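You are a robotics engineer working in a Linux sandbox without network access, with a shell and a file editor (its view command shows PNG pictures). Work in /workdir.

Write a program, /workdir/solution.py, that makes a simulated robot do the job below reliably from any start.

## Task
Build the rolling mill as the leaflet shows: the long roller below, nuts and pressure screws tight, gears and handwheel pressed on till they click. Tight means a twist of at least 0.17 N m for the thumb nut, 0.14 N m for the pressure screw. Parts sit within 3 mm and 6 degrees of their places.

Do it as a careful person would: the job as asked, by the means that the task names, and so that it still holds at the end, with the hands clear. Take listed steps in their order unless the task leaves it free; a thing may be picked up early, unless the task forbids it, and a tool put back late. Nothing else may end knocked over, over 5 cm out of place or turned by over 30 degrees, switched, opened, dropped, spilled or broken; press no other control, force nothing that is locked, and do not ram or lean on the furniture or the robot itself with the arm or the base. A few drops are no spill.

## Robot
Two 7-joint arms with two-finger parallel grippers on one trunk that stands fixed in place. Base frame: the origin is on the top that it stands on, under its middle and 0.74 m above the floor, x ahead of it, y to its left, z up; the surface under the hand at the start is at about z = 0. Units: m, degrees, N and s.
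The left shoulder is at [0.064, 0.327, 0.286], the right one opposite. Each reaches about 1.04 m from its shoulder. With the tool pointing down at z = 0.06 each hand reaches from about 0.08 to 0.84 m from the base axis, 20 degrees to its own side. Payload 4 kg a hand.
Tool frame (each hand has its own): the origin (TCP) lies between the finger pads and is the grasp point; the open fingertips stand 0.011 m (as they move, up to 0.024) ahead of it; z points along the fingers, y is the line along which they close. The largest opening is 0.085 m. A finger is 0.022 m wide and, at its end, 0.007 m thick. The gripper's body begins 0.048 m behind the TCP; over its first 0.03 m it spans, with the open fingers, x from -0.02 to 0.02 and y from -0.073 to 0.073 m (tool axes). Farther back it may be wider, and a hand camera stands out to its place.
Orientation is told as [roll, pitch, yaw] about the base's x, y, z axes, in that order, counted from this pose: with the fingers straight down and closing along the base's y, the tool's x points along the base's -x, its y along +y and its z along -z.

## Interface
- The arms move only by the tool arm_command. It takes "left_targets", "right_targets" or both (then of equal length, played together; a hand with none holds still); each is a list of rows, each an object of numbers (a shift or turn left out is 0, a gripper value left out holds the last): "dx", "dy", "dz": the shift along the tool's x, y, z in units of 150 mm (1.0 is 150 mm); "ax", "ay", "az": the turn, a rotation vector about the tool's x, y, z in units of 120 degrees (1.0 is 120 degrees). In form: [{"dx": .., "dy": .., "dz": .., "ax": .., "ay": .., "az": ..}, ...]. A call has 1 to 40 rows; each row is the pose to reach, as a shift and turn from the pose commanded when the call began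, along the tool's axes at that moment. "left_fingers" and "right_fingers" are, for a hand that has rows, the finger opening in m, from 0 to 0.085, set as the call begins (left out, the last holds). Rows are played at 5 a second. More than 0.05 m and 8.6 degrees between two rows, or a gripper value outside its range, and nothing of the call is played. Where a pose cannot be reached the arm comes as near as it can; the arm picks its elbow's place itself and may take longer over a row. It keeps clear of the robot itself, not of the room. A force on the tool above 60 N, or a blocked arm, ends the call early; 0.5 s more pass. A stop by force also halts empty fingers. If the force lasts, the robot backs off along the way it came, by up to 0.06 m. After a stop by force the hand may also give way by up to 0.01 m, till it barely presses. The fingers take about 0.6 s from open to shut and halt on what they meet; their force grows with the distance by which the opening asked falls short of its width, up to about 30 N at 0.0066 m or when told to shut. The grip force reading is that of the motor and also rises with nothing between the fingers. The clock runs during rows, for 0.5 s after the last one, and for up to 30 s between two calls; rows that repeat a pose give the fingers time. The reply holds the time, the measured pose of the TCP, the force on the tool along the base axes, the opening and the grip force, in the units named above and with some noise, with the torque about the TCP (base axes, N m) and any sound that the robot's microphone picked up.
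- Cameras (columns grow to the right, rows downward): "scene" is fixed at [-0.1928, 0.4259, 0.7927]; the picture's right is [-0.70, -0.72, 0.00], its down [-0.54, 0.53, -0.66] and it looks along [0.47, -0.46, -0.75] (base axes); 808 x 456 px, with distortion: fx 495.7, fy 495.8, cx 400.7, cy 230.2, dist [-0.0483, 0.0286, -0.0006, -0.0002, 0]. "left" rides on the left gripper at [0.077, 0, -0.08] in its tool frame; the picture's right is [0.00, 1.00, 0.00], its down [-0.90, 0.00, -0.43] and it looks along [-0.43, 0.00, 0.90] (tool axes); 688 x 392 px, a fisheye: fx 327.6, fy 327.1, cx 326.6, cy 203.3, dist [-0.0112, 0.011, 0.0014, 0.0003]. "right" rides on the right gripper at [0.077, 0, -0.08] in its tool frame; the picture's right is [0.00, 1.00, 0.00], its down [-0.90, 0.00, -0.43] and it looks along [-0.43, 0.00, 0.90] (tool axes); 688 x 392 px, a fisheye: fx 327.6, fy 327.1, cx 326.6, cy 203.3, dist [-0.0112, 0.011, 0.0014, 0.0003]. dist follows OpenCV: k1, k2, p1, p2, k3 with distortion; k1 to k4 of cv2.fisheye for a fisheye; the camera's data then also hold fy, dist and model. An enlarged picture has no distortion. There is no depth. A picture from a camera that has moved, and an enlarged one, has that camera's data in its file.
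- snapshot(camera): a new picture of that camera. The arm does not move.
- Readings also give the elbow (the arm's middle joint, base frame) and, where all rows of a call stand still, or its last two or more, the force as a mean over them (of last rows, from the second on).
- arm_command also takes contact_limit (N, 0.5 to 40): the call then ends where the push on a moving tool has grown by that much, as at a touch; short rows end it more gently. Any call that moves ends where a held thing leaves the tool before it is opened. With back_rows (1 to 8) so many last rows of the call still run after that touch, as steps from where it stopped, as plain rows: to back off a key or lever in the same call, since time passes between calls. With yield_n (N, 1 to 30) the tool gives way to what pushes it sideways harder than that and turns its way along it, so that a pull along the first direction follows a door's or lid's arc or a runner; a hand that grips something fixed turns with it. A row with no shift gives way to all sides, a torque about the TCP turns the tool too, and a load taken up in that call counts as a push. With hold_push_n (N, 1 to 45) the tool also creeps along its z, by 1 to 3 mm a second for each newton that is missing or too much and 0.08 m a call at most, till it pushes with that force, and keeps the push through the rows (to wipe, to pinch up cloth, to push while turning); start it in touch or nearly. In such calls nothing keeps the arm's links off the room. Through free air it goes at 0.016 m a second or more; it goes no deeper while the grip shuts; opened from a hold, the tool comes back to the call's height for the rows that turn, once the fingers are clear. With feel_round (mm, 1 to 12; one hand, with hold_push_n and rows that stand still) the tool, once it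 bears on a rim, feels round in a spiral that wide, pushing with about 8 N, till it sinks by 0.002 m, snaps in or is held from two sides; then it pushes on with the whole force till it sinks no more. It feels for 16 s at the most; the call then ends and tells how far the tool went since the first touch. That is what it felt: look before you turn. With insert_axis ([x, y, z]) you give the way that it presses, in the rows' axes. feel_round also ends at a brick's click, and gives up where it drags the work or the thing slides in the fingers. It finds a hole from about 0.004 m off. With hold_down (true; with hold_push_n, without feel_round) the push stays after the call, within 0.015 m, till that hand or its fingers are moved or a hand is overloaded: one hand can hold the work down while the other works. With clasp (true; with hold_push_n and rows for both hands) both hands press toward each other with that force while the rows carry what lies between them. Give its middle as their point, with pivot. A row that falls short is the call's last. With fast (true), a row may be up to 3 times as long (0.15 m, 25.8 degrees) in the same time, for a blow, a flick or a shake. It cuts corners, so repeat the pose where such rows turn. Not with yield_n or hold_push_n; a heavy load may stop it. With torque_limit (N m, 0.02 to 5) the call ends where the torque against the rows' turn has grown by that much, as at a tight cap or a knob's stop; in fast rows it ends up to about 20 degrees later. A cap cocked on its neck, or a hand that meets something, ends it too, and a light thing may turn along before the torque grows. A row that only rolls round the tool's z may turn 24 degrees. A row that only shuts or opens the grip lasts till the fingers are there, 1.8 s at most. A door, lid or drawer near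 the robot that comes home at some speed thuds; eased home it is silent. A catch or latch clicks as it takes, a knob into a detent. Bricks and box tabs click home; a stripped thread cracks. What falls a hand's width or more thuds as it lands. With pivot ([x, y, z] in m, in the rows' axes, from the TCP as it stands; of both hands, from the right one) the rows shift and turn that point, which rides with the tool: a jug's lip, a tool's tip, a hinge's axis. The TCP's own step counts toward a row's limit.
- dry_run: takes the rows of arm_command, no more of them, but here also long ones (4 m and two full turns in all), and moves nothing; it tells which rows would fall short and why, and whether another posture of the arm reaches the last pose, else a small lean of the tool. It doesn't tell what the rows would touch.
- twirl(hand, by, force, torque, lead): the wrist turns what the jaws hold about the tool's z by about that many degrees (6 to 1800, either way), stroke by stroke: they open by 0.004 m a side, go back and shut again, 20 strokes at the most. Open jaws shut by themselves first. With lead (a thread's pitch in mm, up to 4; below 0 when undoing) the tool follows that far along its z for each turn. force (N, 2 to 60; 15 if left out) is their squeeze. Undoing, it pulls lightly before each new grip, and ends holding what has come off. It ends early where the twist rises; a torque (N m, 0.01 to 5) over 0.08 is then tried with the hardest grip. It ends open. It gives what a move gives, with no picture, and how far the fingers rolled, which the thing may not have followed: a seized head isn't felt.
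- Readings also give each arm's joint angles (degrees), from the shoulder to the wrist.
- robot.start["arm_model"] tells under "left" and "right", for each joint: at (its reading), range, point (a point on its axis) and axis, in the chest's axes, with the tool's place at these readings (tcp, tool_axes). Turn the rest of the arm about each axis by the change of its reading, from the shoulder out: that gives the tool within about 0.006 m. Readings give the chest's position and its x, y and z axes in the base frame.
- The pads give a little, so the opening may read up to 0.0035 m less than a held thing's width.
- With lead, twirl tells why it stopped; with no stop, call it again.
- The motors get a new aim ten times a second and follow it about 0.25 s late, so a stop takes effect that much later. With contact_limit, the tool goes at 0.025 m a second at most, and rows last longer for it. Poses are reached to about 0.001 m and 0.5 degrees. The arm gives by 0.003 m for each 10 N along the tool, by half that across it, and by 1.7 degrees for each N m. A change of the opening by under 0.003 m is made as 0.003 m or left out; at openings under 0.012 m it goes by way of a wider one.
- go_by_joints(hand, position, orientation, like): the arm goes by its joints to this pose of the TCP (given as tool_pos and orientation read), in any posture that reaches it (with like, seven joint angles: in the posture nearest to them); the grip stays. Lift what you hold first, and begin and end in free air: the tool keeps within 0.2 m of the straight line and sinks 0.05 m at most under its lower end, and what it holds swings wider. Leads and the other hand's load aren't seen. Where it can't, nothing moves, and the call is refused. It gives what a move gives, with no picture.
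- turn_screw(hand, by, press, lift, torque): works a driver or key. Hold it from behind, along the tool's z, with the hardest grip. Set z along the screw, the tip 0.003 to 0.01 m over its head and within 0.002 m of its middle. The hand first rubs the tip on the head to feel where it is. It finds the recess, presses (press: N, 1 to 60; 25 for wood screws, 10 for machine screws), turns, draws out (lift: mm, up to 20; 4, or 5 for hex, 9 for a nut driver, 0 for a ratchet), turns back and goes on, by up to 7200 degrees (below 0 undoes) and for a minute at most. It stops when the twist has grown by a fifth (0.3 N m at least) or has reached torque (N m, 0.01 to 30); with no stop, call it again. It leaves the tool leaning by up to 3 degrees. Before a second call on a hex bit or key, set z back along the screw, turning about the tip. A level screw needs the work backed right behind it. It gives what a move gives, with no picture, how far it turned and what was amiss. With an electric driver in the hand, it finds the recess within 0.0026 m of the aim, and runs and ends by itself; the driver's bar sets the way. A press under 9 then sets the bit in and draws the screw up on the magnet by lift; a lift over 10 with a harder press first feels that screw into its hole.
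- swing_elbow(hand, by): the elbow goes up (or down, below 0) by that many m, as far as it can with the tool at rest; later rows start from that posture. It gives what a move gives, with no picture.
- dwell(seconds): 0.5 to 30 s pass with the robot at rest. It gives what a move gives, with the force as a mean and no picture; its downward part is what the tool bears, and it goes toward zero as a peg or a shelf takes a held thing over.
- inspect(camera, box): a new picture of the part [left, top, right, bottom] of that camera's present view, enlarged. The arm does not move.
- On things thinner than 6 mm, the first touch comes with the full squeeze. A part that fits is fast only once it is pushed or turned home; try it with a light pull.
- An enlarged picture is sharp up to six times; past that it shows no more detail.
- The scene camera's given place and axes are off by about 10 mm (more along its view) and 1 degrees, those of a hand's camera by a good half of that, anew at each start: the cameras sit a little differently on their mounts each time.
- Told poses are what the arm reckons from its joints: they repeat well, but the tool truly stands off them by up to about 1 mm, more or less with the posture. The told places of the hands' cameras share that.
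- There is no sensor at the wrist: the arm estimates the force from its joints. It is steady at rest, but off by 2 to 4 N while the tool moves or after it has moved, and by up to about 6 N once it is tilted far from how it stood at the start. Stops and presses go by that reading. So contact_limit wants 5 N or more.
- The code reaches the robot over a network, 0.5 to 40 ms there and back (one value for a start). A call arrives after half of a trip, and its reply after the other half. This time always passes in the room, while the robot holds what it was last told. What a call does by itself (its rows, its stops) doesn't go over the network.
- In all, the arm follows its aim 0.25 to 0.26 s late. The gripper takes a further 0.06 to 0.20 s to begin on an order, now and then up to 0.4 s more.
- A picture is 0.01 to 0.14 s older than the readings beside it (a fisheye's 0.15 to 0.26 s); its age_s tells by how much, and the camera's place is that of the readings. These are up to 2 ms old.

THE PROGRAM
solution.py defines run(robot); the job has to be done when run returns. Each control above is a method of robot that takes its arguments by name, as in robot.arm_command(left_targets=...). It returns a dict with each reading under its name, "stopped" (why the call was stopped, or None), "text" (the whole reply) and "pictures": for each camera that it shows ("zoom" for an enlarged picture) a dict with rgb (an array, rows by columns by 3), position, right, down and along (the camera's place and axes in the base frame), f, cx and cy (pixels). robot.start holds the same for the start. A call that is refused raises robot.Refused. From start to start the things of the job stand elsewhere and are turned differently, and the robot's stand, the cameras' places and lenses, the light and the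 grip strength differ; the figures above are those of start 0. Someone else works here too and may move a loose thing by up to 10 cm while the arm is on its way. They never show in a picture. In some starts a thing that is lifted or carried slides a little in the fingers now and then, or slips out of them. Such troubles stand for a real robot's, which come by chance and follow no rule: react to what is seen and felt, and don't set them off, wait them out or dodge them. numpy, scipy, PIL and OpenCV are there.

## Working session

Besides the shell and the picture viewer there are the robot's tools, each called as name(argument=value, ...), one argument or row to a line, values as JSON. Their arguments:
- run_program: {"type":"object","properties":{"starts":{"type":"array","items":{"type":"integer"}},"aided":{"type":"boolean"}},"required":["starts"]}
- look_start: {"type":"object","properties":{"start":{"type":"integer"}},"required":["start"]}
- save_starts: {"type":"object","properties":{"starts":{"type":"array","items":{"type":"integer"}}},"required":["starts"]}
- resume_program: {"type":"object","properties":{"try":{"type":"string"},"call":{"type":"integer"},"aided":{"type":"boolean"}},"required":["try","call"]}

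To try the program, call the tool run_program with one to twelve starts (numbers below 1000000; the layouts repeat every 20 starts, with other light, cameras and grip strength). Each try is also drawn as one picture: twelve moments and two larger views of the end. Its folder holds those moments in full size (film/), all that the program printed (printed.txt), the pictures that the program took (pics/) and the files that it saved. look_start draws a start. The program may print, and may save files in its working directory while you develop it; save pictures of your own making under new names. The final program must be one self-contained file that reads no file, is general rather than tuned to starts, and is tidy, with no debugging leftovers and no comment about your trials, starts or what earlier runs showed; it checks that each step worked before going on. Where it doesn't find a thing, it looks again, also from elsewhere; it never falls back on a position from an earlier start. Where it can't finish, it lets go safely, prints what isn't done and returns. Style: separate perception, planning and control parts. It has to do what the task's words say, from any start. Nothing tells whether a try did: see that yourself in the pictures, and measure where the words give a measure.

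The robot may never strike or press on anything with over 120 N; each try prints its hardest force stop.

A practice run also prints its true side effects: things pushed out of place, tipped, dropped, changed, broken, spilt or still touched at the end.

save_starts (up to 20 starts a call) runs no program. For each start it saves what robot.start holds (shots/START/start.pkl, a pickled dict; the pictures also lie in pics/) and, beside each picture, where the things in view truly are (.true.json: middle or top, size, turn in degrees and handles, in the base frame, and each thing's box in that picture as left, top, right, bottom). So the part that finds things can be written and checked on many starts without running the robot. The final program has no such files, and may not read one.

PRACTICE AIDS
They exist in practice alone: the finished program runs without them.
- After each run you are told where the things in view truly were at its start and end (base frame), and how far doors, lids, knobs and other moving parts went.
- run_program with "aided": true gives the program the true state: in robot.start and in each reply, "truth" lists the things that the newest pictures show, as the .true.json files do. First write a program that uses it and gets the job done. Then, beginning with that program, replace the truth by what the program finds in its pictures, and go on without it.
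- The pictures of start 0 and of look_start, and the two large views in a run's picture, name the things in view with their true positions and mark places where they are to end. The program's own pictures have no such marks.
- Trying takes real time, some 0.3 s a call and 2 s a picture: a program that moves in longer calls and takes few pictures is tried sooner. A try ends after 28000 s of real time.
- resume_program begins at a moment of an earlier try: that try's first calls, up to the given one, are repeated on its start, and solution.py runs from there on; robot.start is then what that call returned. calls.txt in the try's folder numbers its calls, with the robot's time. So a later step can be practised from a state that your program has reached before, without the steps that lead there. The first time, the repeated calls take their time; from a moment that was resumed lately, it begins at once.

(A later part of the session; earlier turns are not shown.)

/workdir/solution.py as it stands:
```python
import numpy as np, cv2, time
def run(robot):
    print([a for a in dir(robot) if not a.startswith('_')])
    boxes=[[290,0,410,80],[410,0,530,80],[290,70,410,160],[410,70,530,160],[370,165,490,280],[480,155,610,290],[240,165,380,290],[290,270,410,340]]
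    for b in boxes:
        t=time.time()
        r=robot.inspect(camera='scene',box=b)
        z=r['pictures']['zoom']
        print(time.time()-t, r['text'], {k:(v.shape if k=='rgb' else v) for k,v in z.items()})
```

```bash
cd /workdir && ls -R runs/003_start1 | head -50; cat runs/003_start1/calls.txt; head -c 600 runs/003_start1/printed.txt; python3 -c "
import cv2, numpy as np, glob
fs=sorted(glob.glob('runs/003_start1/pics/*zoom*.png'))
print(fs)
ims=[cv2.imread(f) for f in fs]
cv2.imwrite('/tmp/a.png',np.vstack([np.hstack(ims[:2]),np.hstack(ims[2:4])]))
cv2.imwrite('/tmp/b.png',np.vstack([np.hstack(ims[4:6]),np.hstack(ims[6:8])]))
"
```

```text
runs/003_start1:
calls.txt
film
film.png
pics
printed.txt
solution.py

runs/003_start1/film:
00_0s.png
01_0s.png
02_0s.png
03_0s.png
04_0s.png
05_0s.png
06_0s.png
07_0s.png
08_0s.png
09_0s.png
10_0s.png
11_0s.png

runs/003_start1/pics:
000_left.json
000_left.png
000_right.json
000_right.png
000_scene.json
000_scene.png
001_zoom.json
001_zoom.png
002_zoom.json
002_zoom.png
003_zoom.json
003_zoom.png
004_zoom.json
004_zoom.png
005_zoom.json
005_zoom.png
006_zoom.json
006_zoom.png
007_zoom.json
007_zoom.png
008_zoom.json
008_zoom.png
1 0.0 s inspect
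2 0.1 s inspect
3 0.1 s inspect
4 0.1 s inspect
5 0.1 s inspect
6 0.1 s inspect
7 0.1 s inspect
8 0.2 s inspect
['Refused', 'start']
0.4447174072265625 5.57 times; it has an f, cx and cy of its own {'position': array([ 0.0514, -0.035 ,  0.9955]), 'right': array([-0.0176, -0.9998,  0.    ]), 'down': array([-0.9715,  0.0171, -0.2366]), 'along': array([ 0.2366, -0.0042, -0.9716]), 'f': 2772.8, 'cx': 689.2, 'cy': 1294.9, 'age_s': 0.093, 'rgb': (455, 808, 3)}
0.33182430267333984 5.55 times; it has an f, cx and cy of its own {'position': array([ 0.0514, -0.035 ,  0.9955]), 'right': array([-0.0176, -0.9998,  0.    ]), 'down': array([-0.9715,  0.0171, -0.2366]), 'along': array([ 0.2366, -0.0042, -0.9716]), 'f':['runs/003_start1/pics/001_zoom.png', 'runs/003_start1/pics/002_zoom.png', 'runs/003_start1/pics/003_zoom.png', 'runs/003_start1/pics/004_zoom.png', 'runs/003_start1/pics/005_zoom.png', 'runs/003_start1/pics/006_zoom.png', 'runs/003_start1/pics/007_zoom.png', 'runs/003_start1/pics/008_zoom.png']
```

View /tmp/a.png

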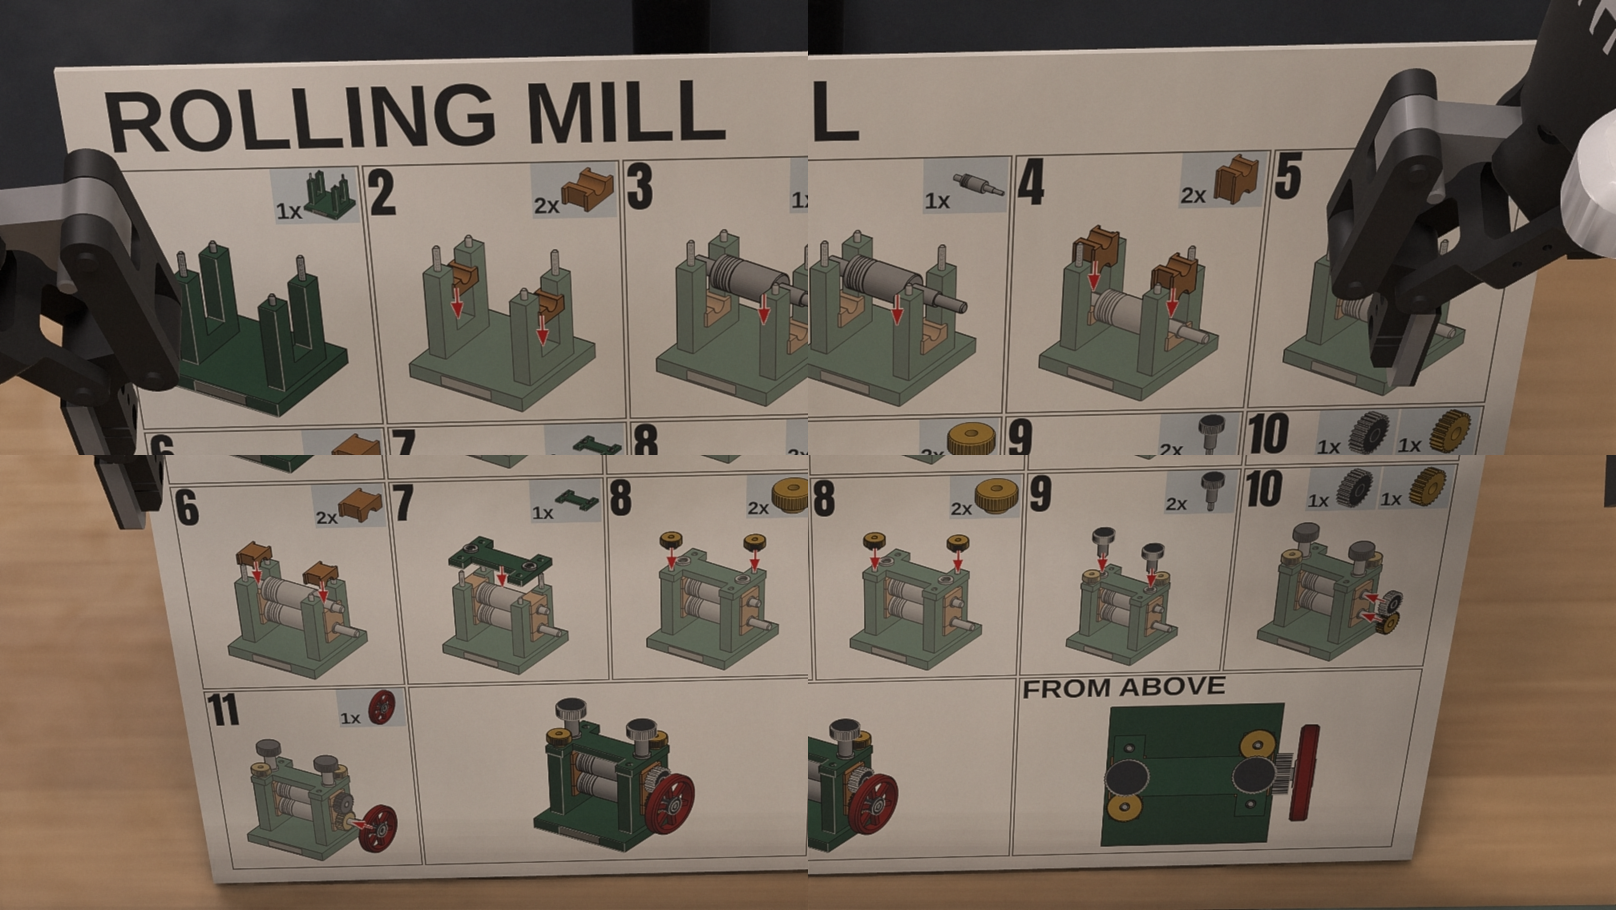

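View /tmp/b.png

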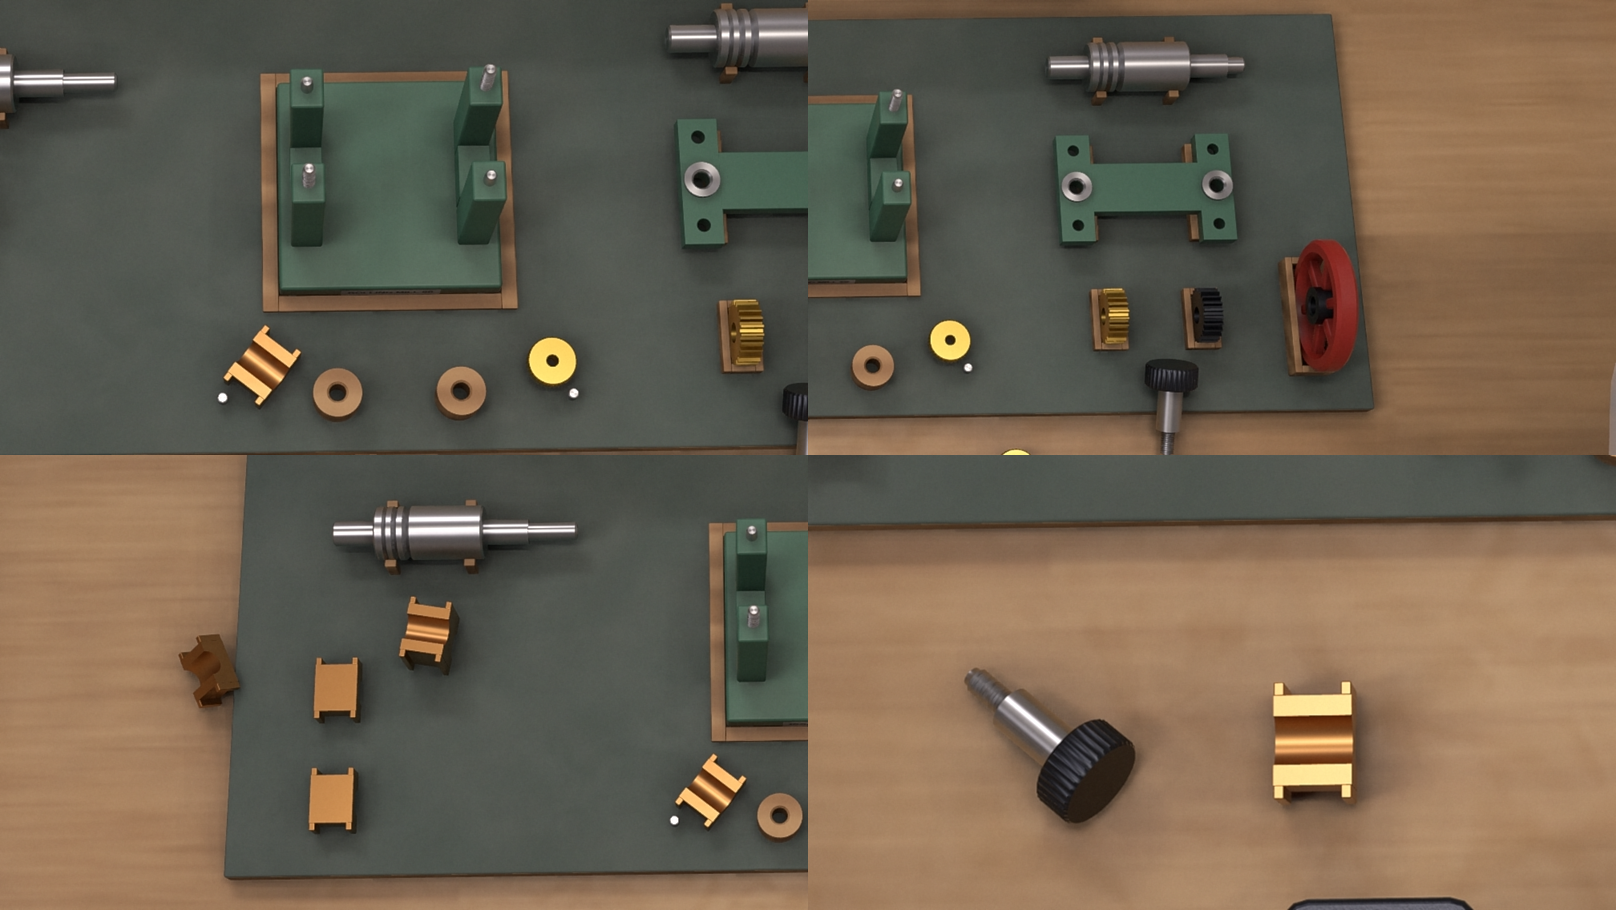

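View /workdir/runs/003_start1/film.png

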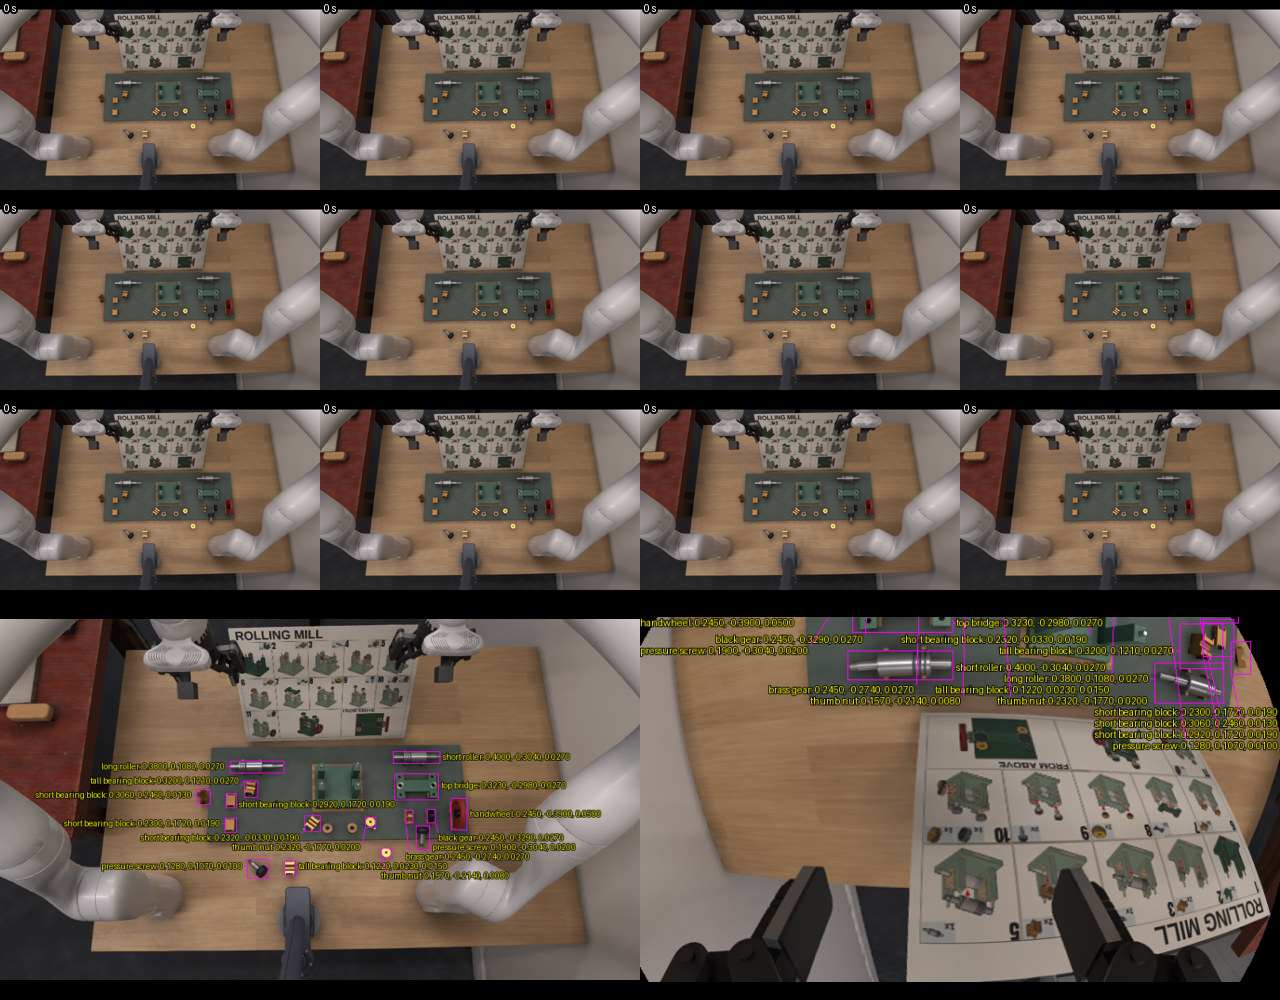

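```bash
mkdir -p /workdir/dev && cd /workdir/dev && cat > lib0.py <<'EOF'
import numpy as np, cv2, time, pickle
from scipy.spatial.transform import Rotation as Rot
np.set_printoptions(precision=4, suppress=True, linewidth=160)
R0=np.diag([-1.,1,-1])
def rpy(r,p,y): return Rot.from_euler('xyz',[r,p,y],degrees=True).as_matrix()@R0
def torpy(R): return Rot.from_matrix(R@R0).as_euler('xyz',degrees=True)
class Arm:
    def __init__(s,robot,side,shared):
        s.robot=robot; s.side=side; s.sh=shared
        s.p,s.R=s.meas()
    def meas(s):
        r=s.sh['r']
        return np.array(r[s.side+'_tool_pos']),rpy(*r[s.side+'_orientation'])
    def rows(s,way,step=0.045,turn=8.0):
        out=[];p,R=s.p,s.R
        for q,Q in way:
            rv=Rot.from_matrix(R.T@Q).as_rotvec()
            n=max(1,int(np.ceil(max(np.linalg.norm(q-p)/step,np.degrees(np.linalg.norm(rv))/turn))))
            for i in range(1,n+1):
                out.append((p+(q-p)*i/n,R@Rot.from_rotvec(rv*i/n).as_matrix()))
            p,R=q,Q
        return out
    def enc(s,poses):
        rows=[]
        for q,Q in poses:
            d=s.R.T@(q-s.p)/0.15; a=np.degrees(Rot.from_matrix(s.R.T@Q).as_rotvec())/120
            rows.append(dict(dx=float(d[0]),dy=float(d[1]),dz=float(d[2]),ax=float(a[0]),ay=float(a[1]),az=float(a[2])))
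        return rows
    def go(s,p=None,R=None,fingers=None,step=0.045,turn=8.0,hold=0,way=None,**kw):
        way=way or [(s.p if p is None else np.array(p,float),s.R if R is None else R)]
        poses=s.rows(way,step,turn); poses+=poses[-1:]*hold
        while poses:
            n=min(40,len(poses))
            while np.degrees(Rot.from_matrix(s.R.T@poses[n-1][1]).magnitude())>170 or any(np.degrees(Rot.from_matrix(s.R.T@Q).magnitude())>170 for _,Q in poses[:n]): n-=1
            part,poses=poses[:n],poses[n:]
            a={s.side+'_targets':s.enc(part)}
            if fingers is not None: a[s.side+'_fingers']=fingers
            r=s.robot.arm_command(**a,**kw); s.sh['r']=r
            s.p,s.R=part[-1]
            if r['stopped']:
                print('STOP',r['stopped']); s.p,s.R=s.meas(); break
        return r
    def show(s,tag=''):
        r=s.sh['r'];k=s.side
        p,R=s.meas()
        print(tag,k,'t',r['time_s'],'p',p,'o',r[k+'_orientation'],'err mm',np.round((p-s.p)*1e3,1),'F',r[k+'_ft_force'],'T',r[k+'_torque'],'open',r[k+'_opening'],r[k+'_finger_force'],'q',r[k+'_joint angles'],r['stopped'])
def arms(robot):
    sh={'r':robot.start}
    return Arm(robot,'left',sh),Arm(robot,'right',sh)
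EOF
cat > e1.py <<'EOF'
def run(robot):
    L,R=arms(robot)
    t=time.time()
    r=L.go([0.33,0.25,0.30],rpy(0,0,0)); print(time.time()-t, r['text'], list(r.keys()), list(r['pictures'].keys()))
    t=time.time()
    r=R.go([0.33,-0.1,0.22],rpy(0,0,0)); R.show(); print(time.time()-t)
    t=time.time()
    r=robot.snapshot(camera='right'); print(time.time()-t, r['text'], list(r.keys()),list(r['pictures'].keys()))
    for b in ([230,20,430,140],[130,20,530,250],[0,0,688,392],[290,40,370,90]):
        t=time.time()
        r=robot.inspect(camera='right',box=b); z=r['pictures']['zoom']
        print(time.time()-t, r['text'], {k:(v.shape if k=='rgb' else v) for k,v in z.items()})
    r=R.go([0.30,-0.1,0.22],rpy(0,25,0)); R.show()
    robot.snapshot(camera='right')
    r=R.go([0.30,-0.1,0.22],rpy(0,-25,0)); R.show()
    robot.snapshot(camera='right')
    r=robot.dry_run(right_targets=R.enc([(np.array([0.3,-0.25,0.06]),rpy(90,0,0))])); print(r)
EOF
cat lib0.py e1.py > ../solution.py
```

```text
(no output)
```

run_program(
  starts=[1],
)

```text
start 1: the program ran to its end; ended at 7 s after 12 calls; force stops 0; side effects: none; picture: runs/004_start1/film.png
truly, at the start (base frame, m): short bearing block middle [0.232, -0.033, 0.019], turned 51.0 degrees; tall bearing block middle [0.122, 0.023, 0.015], turned 90.0 degrees; short bearing block middle [0.23, 0.172, 0.019], turned -90.0 degrees; short bearing block middle [0.306, 0.246, 0.013], turned 114.0 degrees; tall bearing block middle [0.32, 0.121, 0.027], turned -99.0 degrees; short bearing block middle [0.292, 0.172, 0.019], turned -90.0 degrees; long roller middle [0.38, 0.108, 0.027], turned 180.0 degrees; short roller middle [0.4, -0.304, 0.027], turned 180.0 degrees; top bridge middle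 [0.323, -0.298, 0.027], turned -90.0 degrees; brass gear middle [0.245, -0.274, 0.027], turned 180.0 degrees; black gear middle [0.245, -0.329, 0.027], turned 180.0 degrees; handwheel middle [0.245, -0.39, 0.05], turned 180.0 degrees; thumb nut middle [0.232, -0.177, 0.02], turned -167.0 degrees; pressure screw middle [0.19, -0.304, 0.02], turned 178.0 degrees; thumb nut middle [0.157, -0.214, 0.008], turned -7.0 degrees; pressure screw middle [0.128, 0.107, 0.01], turned 89.0 degrees
truly, at the end (base frame, m): short bearing block middle [0.232, -0.033, 0.019], turned 51.0 degrees; tall bearing block middle [0.122, 0.023, 0.015], turned 90.0 degrees; short bearing block middle [0.23, 0.172, 0.019], turned -90.0 degrees; short bearing block middle [0.306, 0.246, 0.013], turned 114.0 degrees; tall bearing block middle [0.32, 0.121, 0.027], turned -99.0 degrees; short bearing block middle [0.292, 0.172, 0.019], turned -90.0 degrees; long roller middle [0.38, 0.108, 0.027], turned 180.0 degrees; short roller middle [0.4, -0.304, 0.027], turned 180.0 degrees; top bridge middle [0.323, -0.298, 0.027], turned -90.0 degrees; brass gear middle [0.245, -0.274, 0.027], turned 180.0 degrees; black gear middle [0.245, -0.329, 0.027], turned 180.0 degrees; handwheel middle [0.245, -0.39, 0.05], turned 180.0 degrees; thumb nut middle [0.232, -0.177, 0.02], turned -167.0 degrees; pressure screw middle [0.19, -0.304, 0.02], turned 178.0 degrees; thumb nut middle [0.157, -0.214, 0.008], turned -7.0 degrees; pressure screw middle [0.128, 0.107, 0.01], turned 89.0 degrees
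force', 'right_joint angles', 'right_elbow', "left joints allow a turn about the tool's z of", 'chest position', 'chest axes', 'pictures'] []
 right t 3.2 p [ 0.329  -0.0999  0.2202] o [-0.1, -0.1, -0.1] err mm [-1.   0.1  0.2] F [2.8, -1.7, 0.2] T [0.3, 0.16, -0.18] open 0.0851 0.0 q [-6.2, 23.2, -62.3, 108.7, 23.4, 62.1, 114.4] None
0.4919414520263672
0.5389225482940674 taken ['stopped', 'text', 'taken', 'pictures'] ['right']
0.49201273918151855 2.95 times; it has an f, cx and cy of its own {'position': array([ 0.252 , -0.0998,  0.3004]), 'right': array([0.0008, 1.    , 0.0016]), 'down': array([ 0.9017, -0.0014,  0.4323]), 'along': array([ 0.4323,  0.001 , -0.9017]), 'f': 966.1, 'cx': 331.3, 'cy': 755.2, 'age_s': 0.161, 'rgb': (688, 688, 3)}
0.5111892223358154 1.30 times; it has an f, cx and cy of its own {'position': array([ 0.2521, -0.0998,  0.3004]), 'right': array([0.0007, 1.    , 0.0019]), 'down': array([ 0.9018, -0.0014,  0.4323]), 'along': array([ 0.4323,  0.0013, -0.9018]), 'f': 426.7, 'cx': 336.0, 'cy': 467.2, 'age_s': 0.157, 'rgb': (688, 688, 3)}
0.5161974430084229 0.49 times; it has an f, cx and cy of its own {'position': array([ 0.2521, -0.0998,  0.3004]), 'right': array([0.0006, 1.    , 0.0021]), 'down': array([ 0.9018, -0.0014,  0.4322]), 'along': array([ 0.4323,  0.0016, -0.9018]), 'f': 160.4, 'cx': 343.9, 'cy': 343.9, 'age_s': 0.154, 'rgb': (688, 688, 3)}
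0.4405860900878906 7.81 times; it has an f, cx and cy of its own {'position': array([ 0.2521, -0.0998,  0.3005]), 'right': array([0.0005, 1.    , 0.0022]), 'down': array([ 0.9018, -0.0014,  0.4322]), 'along': array([ 0.4322,  0.0017, -0.9018]), 'f': 2558.0, 'cx': 314.1, 'cy': 1510.2, 'age_s': 0.174, 'rgb': (688, 688, 3)}
 right t 4.7 p [ 0.3006 -0.0996  0.2203] o [0.2, 24.7, 0.0] err mm [0.6 0.4 0.3] F [3.5, -0.2, 1.2] T [0.18, 0.25, -0.08] open 0.0851 0.1 q [-6.6, 38.3, -62.2, 97.3, 13.6, 78.8, 121.3] None
 right t 6.6 p [ 0.2999 -0.1001  0.2201] o [0.2, -25.2, -0.1] err mm [-0.1 -0.1  0.1] F [5.2, 0.1, 0.9] T [0.05, 0.45, -0.15] open 0.0851 0.1 q [11.4, 6.2, -56.4, 127.4, 40.8, 46.4, 84.5] None
{'stopped': None, 'text': 'right hand would fall short: row 1 (row 1: joint 4, 7 at its end (1 is at the shoulder); short by 0.173 m and 72.0 degrees; another posture of the arm reaches the last pose)', 'right hand would fall short': 'row 1 (row 1: joint 4, 7 at its end (1 is at the shoulder); short by 0.173 m and 72.0 degrees; another posture of the arm reaches the last pose)', 'pictures': {}}
```

```bash
cd /workdir && head -c 2500 runs/004_start1/printed.txt; ls runs/004_start1/pics; cat > dev/mont.py <<'EOF'
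import sys, cv2, numpy as np
def mont(ims,cols,out,scale=1.0):
    ims=[cv2.imread(i) if isinstance(i,str) else i for i in ims]
    if scale!=1: ims=[cv2.resize(i,None,fx=scale,fy=scale,interpolation=cv2.INTER_AREA) for i in ims]
    h=max(i.shape[0] for i in ims); w=max(i.shape[1] for i in ims)
    rows=(len(ims)+cols-1)//cols
    M=np.zeros((rows*h,cols*w,3),np.uint8)
    for k,i in enumerate(ims):
        M[k//cols*h:k//cols*h+i.shape[0],k%cols*w:k%cols*w+i.shape[1]]=i
    cv2.imwrite(out,M)
if __name__=='__main__':
    mont(sys.argv[4:],int(sys.argv[2]),sys.argv[1],float(sys.argv[3]))
EOF
python3 dev/mont.py /tmp/a.png 3 0.75 $(ls runs/004_start1/pics/*.png | grep -v 000_)
```

```text
0.38208651542663574 time_s: 1.4
left_tool_pos: [0.3294, 0.2502, 0.3001]
left_orientation: [-0.1, -0.1, 0.2]
left_ft_force: [1.8, -0.7, 0.7]
left_torque: [0.14, 0.11, -0.07]
left_opening: 0.0851
left_finger_force: 0.2
left_joint angles: [-16.2, -2.0, -30.8, 109.6, -1.2, 72.0, 165.5]
left_elbow: [0.041, 0.331, 0.7059]
right_tool_pos: [0.481, -0.2535, 0.3173]
right_orientation: [0.1, 0.0, -0.1]
right_ft_force: [0.1, 0.2, 0.1]
right_torque: [-0.03, 0.01, -0.02]
right_opening: 0.0851
right_finger_force: 0.0
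right_joint angles: [-29.4, 28.1, -63.1, 83.6, 25.0, 83.4, 146.2]
right_elbow: [0.2241, -0.432, 0.6599]
left joints allow a turn about the tool's z of: [10.0, -340.0]
chest position: [0.0002, -0.0001, 0.2857]
chest axes: [[1.0, 0.0, 0.0], [0.0, 1.0, 0.0], [0.0, 0.0, 1.0]] ['stopped', 'text', 'time_s', 'left_tool_pos', 'left_orientation', 'left_ft_force', 'left_torque', 'left_opening', 'left_finger_force', 'left_joint angles', 'left_elbow', 'right_tool_pos', 'right_orientation', 'right_ft_force', 'right_torque', 'right_opening', 'right_finger_force', 'right_joint angles', 'right_elbow', "left joints allow a turn about the tool's z of", 'chest position', 'chest axes', 'pictures'] []
 right t 3.2 p [ 0.329  -0.0999  0.2202] o [-0.1, -0.1, -0.1] err mm [-1.   0.1  0.2] F [2.8, -1.7, 0.2] T [0.3, 0.16, -0.18] open 0.0851 0.0 q [-6.2, 23.2, -62.3, 108.7, 23.4, 62.1, 114.4] None
0.4919414520263672
0.5389225482940674 taken ['stopped', 'text', 'taken', 'pictures'] ['right']
0.49201273918151855 2.95 times; it has an f, cx and cy of its own {'position': array([ 0.252 , -0.0998,  0.3004]), 'right': array([0.0008, 1.    , 0.0016]), 'down': array([ 0.9017, -0.0014,  0.4323]), 'along': array([ 0.4323,  0.001 , -0.9017]), 'f': 966.1, 'cx': 331.3, 'cy': 755.2, 'age_s': 0.161, 'rgb': (688, 688, 3)}
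0.5111892223358154 1.30 times; it has an f, cx and cy of its own {'position': array([ 0.2521, -0.0998,  0.3004]), 'right': array([0.0007, 1.    , 0.0019]), 'down': array([ 0.9018, -0.0014,  0.4323]), 'along': array([ 0.4323,  0.0013, -0.9018]), 'f': 426.7, 'cx': 336.0, 'cy': 467.2, 'age_s': 0.157, 'rgb': (688, 688, 3)}
0.5161974430084229 0.49 times; it has an f, cx and cy of its own {'position': array([ 0.2521, -0.0998,  0.3004]), 'right': array([0.0006, 1.    , 0.0021]), 'down': array([ 0.9018, -0.0014,  0.4322]), 'along': array([ 0.4323,  0.0016, -0.9018]), 'f': 160.4, 'cx': 343.9, 'cy': 343.9, 'age_s': 0.154, 'rgb': (688, 688, 3)}
0.4405860900878906 7.81 times; it has an f, cx a000_left.json
000_left.png
000_right.json
000_right.png
000_scene.json
000_scene.png
003_right.json
003_right.png
004_zoom.json
004_zoom.png
005_zoom.json
005_zoom.png
006_zoom.json
006_zoom.png
007_zoom.json
007_zoom.png
009_right.json
009_right.png
012_right.json
012_right.png
```

View /tmp/a.png

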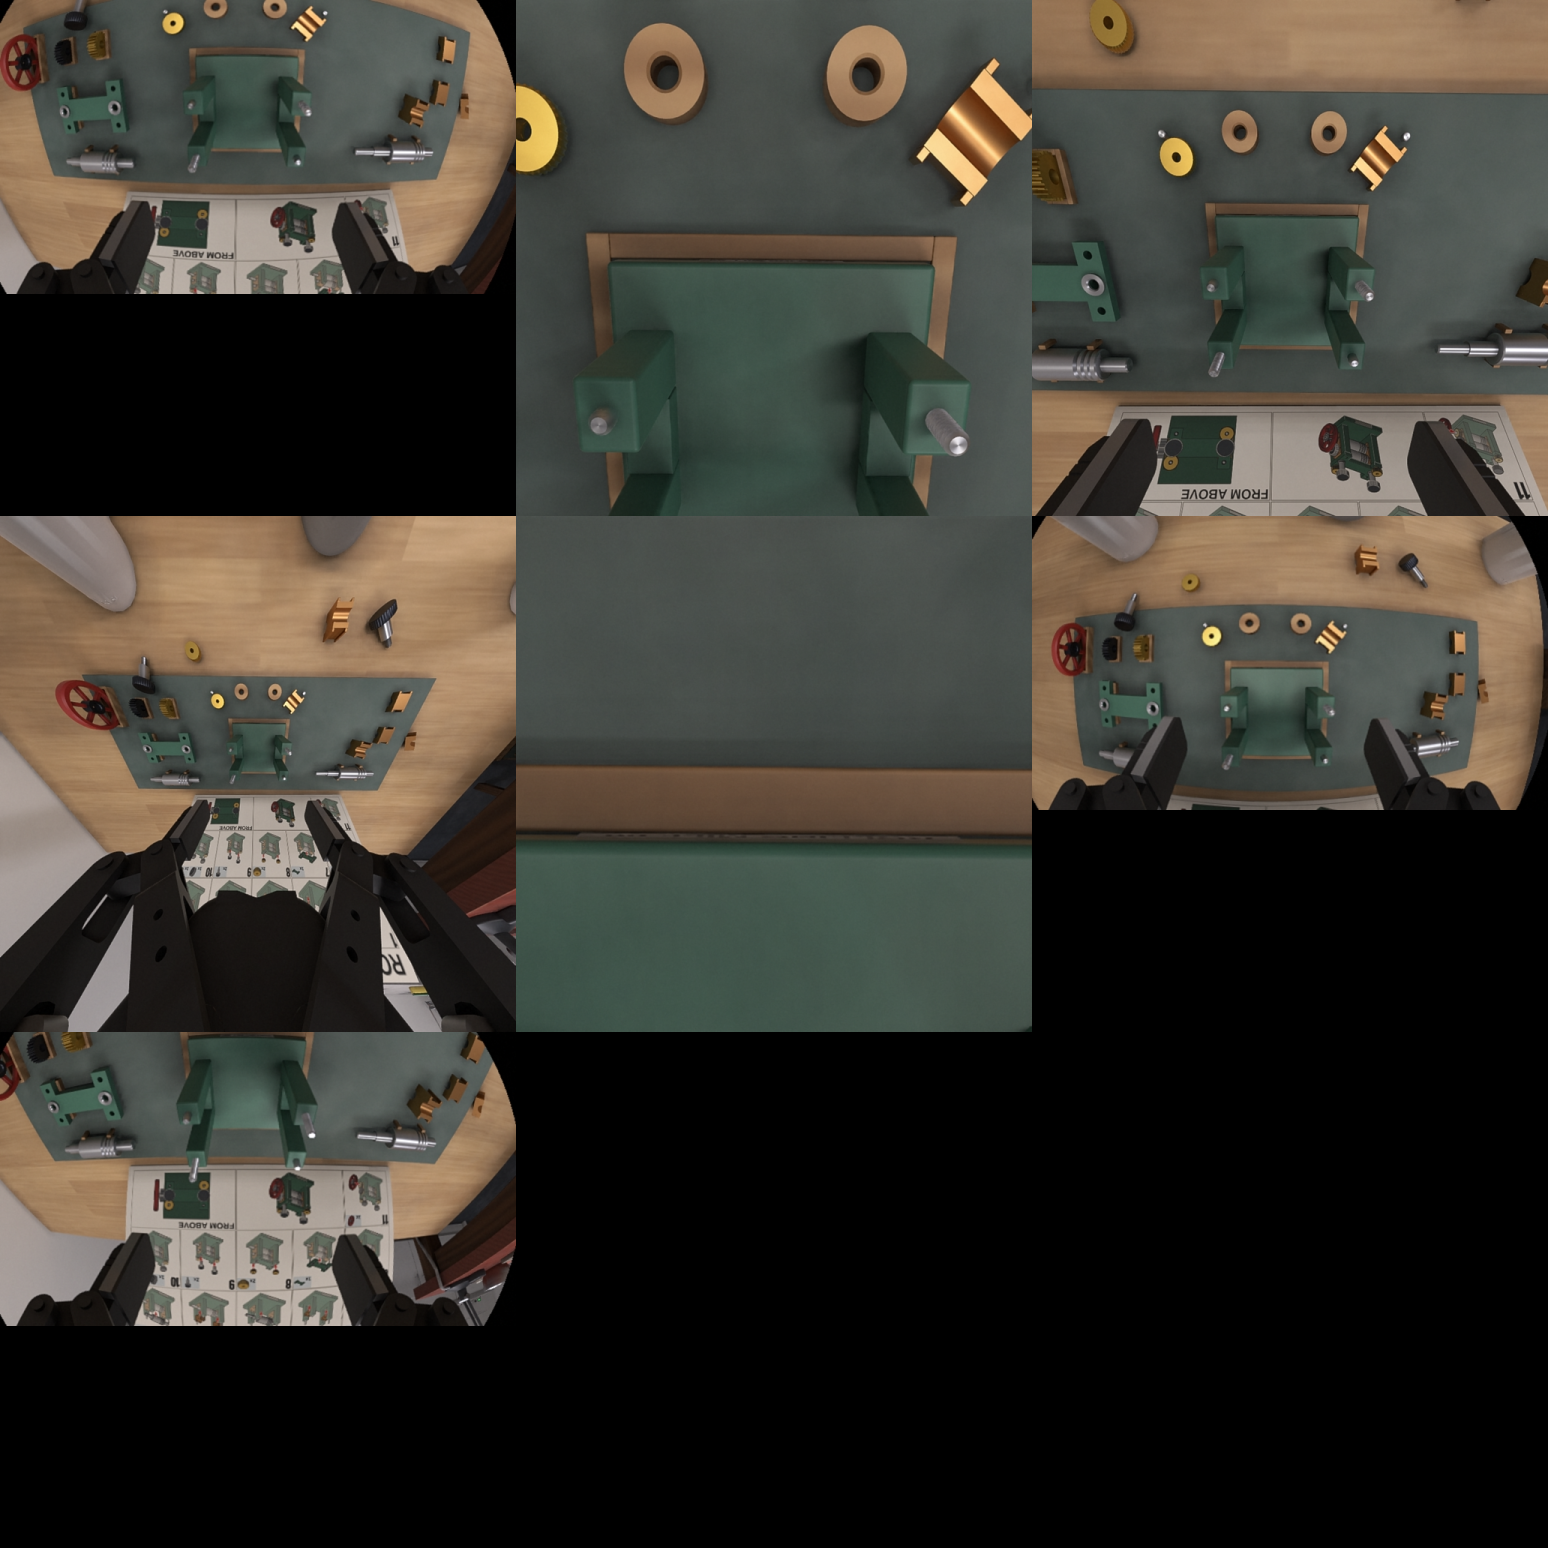

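```bash
cd /workdir/dev && cat >> lib0.py <<'EOF'
CAMP=np.array([0.077,0,-0.08]); _a=np.arcsin(0.4312)
CAMR=np.array([[0,1,0],[-np.cos(_a),0,-np.sin(_a)],[-np.sin(_a),0,np.cos(_a)]]).T
def fish(pic,X):
    v=np.atleast_2d(X); r=np.hypot(v[:,0],v[:,1]); th=np.arctan2(r,v[:,2]); k=pic['dist']
    td=th*(1+k[0]*th**2+k[1]*th**4+k[2]*th**6+k[3]*th**8)
    return np.c_[pic['cx']+pic['f']*td*v[:,0]/np.maximum(r,1e-9),pic['cy']+pic['fy']*td*v[:,1]/np.maximum(r,1e-9)]
def zoom(arm,P,rad):
    p,R=arm.meas(); X=(R@CAMR).T@(np.array(P)-p-R@CAMP)
    pic=arm.robot.start['pictures'][arm.side]
    u,v=fish(pic,X)[0]; h=pic['f']*rad/np.linalg.norm(X)
    box=[max(0,u-h),max(0,v-h),min(688,u+h),min(392,v+h)]
    r=arm.robot.inspect(camera=arm.side,box=[int(round(b)) for b in box])
    return r['pictures']['zoom']
def viewpose(P,d,yaw,pitch,up=0,roll=0):
    R=Rot.from_euler('z',yaw,degrees=True).as_matrix()@rpy(roll,pitch,0); a=np.radians(up)
    ray=R@CAMR@np.array([0,-np.sin(a),np.cos(a)])
    return np.array(P)-d*ray-R@CAMP,R
def swing(arm,p,yaw,pitch,lift=0.0,hold=3,roll=0):
    y0,p0,r0=getattr(arm,'yp',(0,0,0)); n=max(2,int(max(abs(yaw-y0),abs(pitch-p0))/20)+1)
    way=[]
    for i in range(1,n+1):
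        s=i/n; q=arm.p+(p-arm.p)*s; q[2]+=lift*np.sin(np.pi*s)
        way.append((q,Rot.from_euler('z',y0+(yaw-y0)*s,degrees=True).as_matrix()@rpy(r0+(roll-r0)*s,p0+(pitch-p0)*s,0)))
    arm.yp=(yaw,pitch,roll)
    return arm.go(way=way,hold=hold)
EOF
cat > e2.py <<'EOF'
def run(robot):
    L,R=arms(robot); D=[]
    def shot(A,name,P,rad,d,yaw,pitch,up=0,lift=0.0):
        p,Q=viewpose(P,d,yaw,pitch,up)
        swing(A,p,yaw,pitch,lift); A.show(name+str((yaw,pitch)))
        z=zoom(A,P,rad); D.append((name,A.side,z,A.sh['r']))
    L.go([0.33,0.33,0.35],rpy(0,0,0))
    R.go([0.35,-0.15,0.32],rpy(0,0,0))
    F=[0.33,-0.1,0.07]
    for yaw,pitch,up,d in [(0,25,0,.25),(0,0,10,.24),(0,-20,15,.24),(-45,0,10,.24),(-90,20,0,.25),(-90,-20,15,.24),(-135,10,10,.24),(-180,20,0,.25),(-225,10,10,.24),(-270,20,0,.25),(-270,-20,15,.24),(-300,0,10,.24)]:
        shot(R,'frame',F,0.085,d,yaw,pitch,up,0.02)
    B=[0.323,-0.298,0.03]
    for yaw,pitch,up,d in [(-270,-15,15,.22),(-270,20,5,.2),(-180,20,5,.22),(-90,10,10,.22),(0,20,5,.2),(0,-15,15,.22)]:
        shot(R,'bridge',B,0.065,d,yaw,pitch,up,0.05)
        z=zoom(R,[0.4,-0.304,0.027],0.07); D.append(('short','right',z,R.sh['r']))
        z=zoom(R,[0.245,-0.30,0.027],0.05); D.append(('gears','right',z,R.sh['r']))
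        z=zoom(R,[0.245,-0.39,0.05],0.05); D.append(('wheel','right',z,R.sh['r']))
    pickle.dump(D,open('D.pkl','wb'))
EOF
cat lib0.py e2.py > ../solution.py
```

```text
(no output)
```

run_program(
  starts=[1],
)

```text
start 1: the program ran to its end; ended at 50 s after 56 calls; force stops 0; side effects: none; picture: runs/005_start1/film.png
truly, at the start (base frame, m): short bearing block middle [0.232, -0.033, 0.019], turned 51.0 degrees; tall bearing block middle [0.122, 0.023, 0.015], turned 90.0 degrees; short bearing block middle [0.23, 0.172, 0.019], turned -90.0 degrees; short bearing block middle [0.306, 0.246, 0.013], turned 114.0 degrees; tall bearing block middle [0.32, 0.121, 0.027], turned -99.0 degrees; short bearing block middle [0.292, 0.172, 0.019], turned -90.0 degrees; long roller middle [0.38, 0.108, 0.027], turned 180.0 degrees; short roller middle [0.4, -0.304, 0.027], turned 180.0 degrees; top bridge middle [0.323, -0.298, 0.027], turned -90.0 degrees; brass gear middle [0.245, -0.274, 0.027], turned 180.0 degrees; black gear middle [0.245, -0.329, 0.027], turned 180.0 degrees; handwheel middle [0.245, -0.39, 0.05], turned 180.0 degrees; thumb nut middle [0.232, -0.177, 0.02], turned -167.0 degrees; pressure screw middle [0.19, -0.304, 0.02], turned 178.0 degrees; thumb nut middle [0.157, -0.214, 0.008], turned -7.0 degrees; pressure screw middle [0.128, 0.107, 0.01], turned 89.0 degrees
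truly, at the end (base frame, m): short bearing block middle [0.232, -0.033, 0.019], turned 51.0 degrees; tall bearing block middle [0.122, 0.023, 0.015], turned 90.0 degrees; short bearing block middle [0.23, 0.172, 0.019], turned -90.0 degrees; short bearing block middle [0.306, 0.246, 0.013], turned 114.0 degrees; tall bearing block middle [0.32, 0.121, 0.027], turned -99.0 degrees; short bearing block middle [0.292, 0.172, 0.019], turned -90.0 degrees; long roller middle [0.38, 0.108, 0.027], turned 180.0 degrees; short roller middle [0.4, -0.304, 0.027], turned 180.0 degrees; top bridge middle [0.323, -0.298, 0.027], turned -90.0 degrees; brass gear middle [0.245, -0.274, 0.027], turned 180.0 degrees; black gear middle [0.245, -0.329, 0.027], turned 180.0 degrees; handwheel middle [0.245, -0.39, 0.05], turned 180.0 degrees; thumb nut middle [0.232, -0.177, 0.02], turned -167.0 degrees; pressure screw middle [0.19, -0.304, 0.02], turned 178.0 degrees; thumb nut middle [0.157, -0.214, 0.008], turned -7.0 degrees; pressure screw middle [0.128, 0.107, 0.01], turned 89.0 degrees
3, 25.7, -13.6, 95.4, 17.3, 77.2, -153.0] None
frame(-270, -20) right t 30.9 p [ 0.33   -0.1223  0.2277] o [-0.3, -20.0, 90.1] err mm [ 0.  -0.1 -0.2] F [2.9, -1.1, 2.3] T [0.0, 0.4, 0.0] open 0.0851 0.0 q [0.9, 5.6, -21.2, 121.1, -22.4, 48.0, -97.5] None
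frame(-300, 0) right t 33.3 p [ 0.3364 -0.0887  0.2211] o [0.0, 0.1, 60.0] err mm [ 0.1  0.3 -0.1] F [2.1, -2.5, 1.2] T [0.37, 0.14, -0.04] open 0.0851 0.0 q [32.0, 14.2, -11.0, 107.5, 3.1, 58.7, -164.3] None
bridge(-270, -15) right t 36.2 p [ 0.323  -0.2981  0.1706] o [0.0, -15.2, 90.1] err mm [ 0.  -0.3 -0.6] F [2.6, -0.1, -0.8] T [-0.02, 0.42, 0.05] open 0.0851 0.0 q [-33.8, 9.3, -25.8, 129.5, -15.4, 45.4, -70.5] None
bridge(-270, 20) right t 38.8 p [ 0.3235 -0.255   0.1281] o [0.0, 20.1, 90.2] err mm [ 0.5 -0.1 -0.4] F [1.1, -1.2, 1.4] T [0.37, 0.17, -0.04] open 0.0851 0.1 q [27.5, 20.7, -8.6, 125.9, 25.9, 48.9, -145.6] None
bridge(-180, 20) right t 43.8 p [ 0.2903 -0.2882  0.1755] o [0.1, 19.8, 162.3] err mm [10.2  9.8 27. ] F [3.4, 0.9, 3.0] T [-0.06, 0.54, -0.29] open 0.0851 0.1 q [-60.0, 26.2, -111.9, 145.1, 57.0, 54.2, -109.2] None
STOP stopped in row 7 (right hand): the arm was blocked (upper arm on something outside); the commanded pose is now the measured one
bridge(-90, 10) right t 46.7 p [ 0.3007 -0.2964  0.2251] o [0.4, 16.0, -163.7] err mm [0. 0. 0.] F [2.7, -0.4, 0.6] T [0.02, 0.33, -0.11] open 0.0851 0.1 q [-65.3, 50.4, -129.2, 136.2, 52.2, 77.0, -68.4] stopped in row 7 (right hand): the arm was blocked (upper arm on something outside); the commanded pose is now the measured one
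STOP stopped in row 4 (right hand): the arm was blocked (upper arm on something outside); the commanded pose is now the measured one
bridge(0, 20) right t 47.9 p [ 0.3027 -0.2988  0.2294] o [2.1, 15.3, -150.3] err mm [0. 0. 0.] F [2.1, 0.2, -0.3] T [0.03, 0.21, -0.15] open 0.0851 0.0 q [-63.3, 54.9, -130.7, 134.7, 52.2, 81.6, -55.9] stopped in row 4 (right hand): the arm was blocked (upper arm on something outside); the commanded pose is now the measured one
STOP stopped in row 2 (right hand): the arm was blocked (upper arm on something outside); the commanded pose is now the measured one
bridge(0, -15) right t 49.7 p [ 0.3032 -0.2895  0.2304] o [3.7, 15.0, -147.0] err mm [0. 0. 0.] F [2.5, -0.5, 0.5] T [0.0, 0.19, -0.12] open 0.0851 0.1 q [-61.0, 53.3, -130.0, 134.6, 52.3, 81.1, -54.9] stopped in row 2 (right hand): the arm was blocked (upper arm on something outside); the commanded pose is now the measured one
```

```bash
cd /workdir && ls runs/005_start1 runs/005_start1/film; cut -c1-30,60-90,160-260 runs/005_start1/printed.txt | head -14; python3 -c "
import pickle,sys,cv2
sys.path.insert(0,'dev')
from mont import mont
D=pickle.load(open('runs/005_start1/D.pkl','rb'))
for d in D[12::4]: print(d[3]['right_elbow'])
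mont([d[2]['rgb'][:,:,::-1] for d in D[:12]],4,'/tmp/a.png',0.6)
mont([d[2]['rgb'][:,:,::-1] for d in D[12:24]],4,'/tmp/b.png',0.6)
"; cp runs/005_start1/film/11* /tmp/c.png
```

```text
runs/005_start1:
D.pkl
calls.txt
film
film.png
pics
printed.txt
solution.py

runs/005_start1/film:
00_0s.png
01_6s.png
02_13s.png
03_13s.png
04_18s.png
05_24s.png
06_31s.png
07_36s.png
08_44s.png
09_44s.png
10_50s.png
11_50s.png
frame(0, 25) right t 6.1 p [ 0, 25.0, -0.2] err mm [-0.2  0.44.3, 43.9, -58.3, 86.6, 17.1, 85.0, 124.9] None
frame(0, 0) right t 8.0 p [ 0. 0.2, 0.0] err mm [-0.1 -0.1  0 24.4, -61.4, 106.8, 23.7, 63.0, 116.0] None
frame(0, -20) right t 9.9 p [ 2, -19.9, 0.0] err mm [ 0.1  0., 7.8, -62.1, 122.8, 33.3, 48.6, 96.8] None
frame(-45, 0) right t 12.9 p [.0, 0.2, -44.7] err mm [ 0.  -0-2.3, 19.5, -51.9, 108.5, 17.4, 60.4, 78.5] None
frame(-90, 20) right t 15.8 p 0.1, 20.0, -89.8] err mm [ 0.  [-23.9, 10.6, -50.4, 121.6, -14.3, 43.7, 74.5] None
frame(-90, -20) right t 18.2 p[0.1, -19.9, -90.0] err mm [ 0.[31.3, 27.9, -32.1, 93.7, 23.8, 81.7, 19.9] None
frame(-135, 10) right t 21.1 p[0.1, 9.9, -134.9] err mm [0.3 2.0, 2.2, -27.2, 124.0, 0.1, 44.2, 5.8] None
frame(-180, 20) right t 23.8 p[0.0, 19.9, -179.8] err mm [-0. q [25.1, 5.5, -34.9, 124.4, 29.4, 44.6, -79.4] None
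frame(-225, 10) right t 26.1 p[-0.1, 10.0, 135.0] err mm [-0. q [34.7, 15.1, -25.2, 109.6, 18.6, 60.5, -114.0] None
frame(-270, 20) right t 28.5 p[-0.1, 20.0, 90.0] err mm [-0.1 [43.3, 25.7, -13.6, 95.4, 17.3, 77.2, -153.0] None
frame(-270, -20) right t 30.9  [-0.3, -20.0, 90.1] err mm [ 0[0.9, 5.6, -21.2, 121.1, -22.4, 48.0, -97.5] None
frame(-300, 0) right t 33.3 p 0.0, 0.1, 60.0] err mm [ 0.1  032.0, 14.2, -11.0, 107.5, 3.1, 58.7, -164.3] None
bridge(-270, -15) right t 36.2o [0.0, -15.2, 90.1] err mm [ 0.0 q [-33.8, 9.3, -25.8, 129.5, -15.4, 45.4, -70.5] None
bridge(-270, 20) right t 38.8  [0.0, 20.1, 90.2] err mm [ 0.5q [27.5, 20.7, -8.6, 125.9, 25.9, 48.9, -145.6] None
[0.1108, -0.3711, 0.7008]
[0.1941, -0.266, 0.6798]
[0.138, -0.493, 0.6662]
[0.1801, -0.6281, 0.558]
[0.1989, -0.6422, 0.531]
[0.208, -0.63, 0.541]
```

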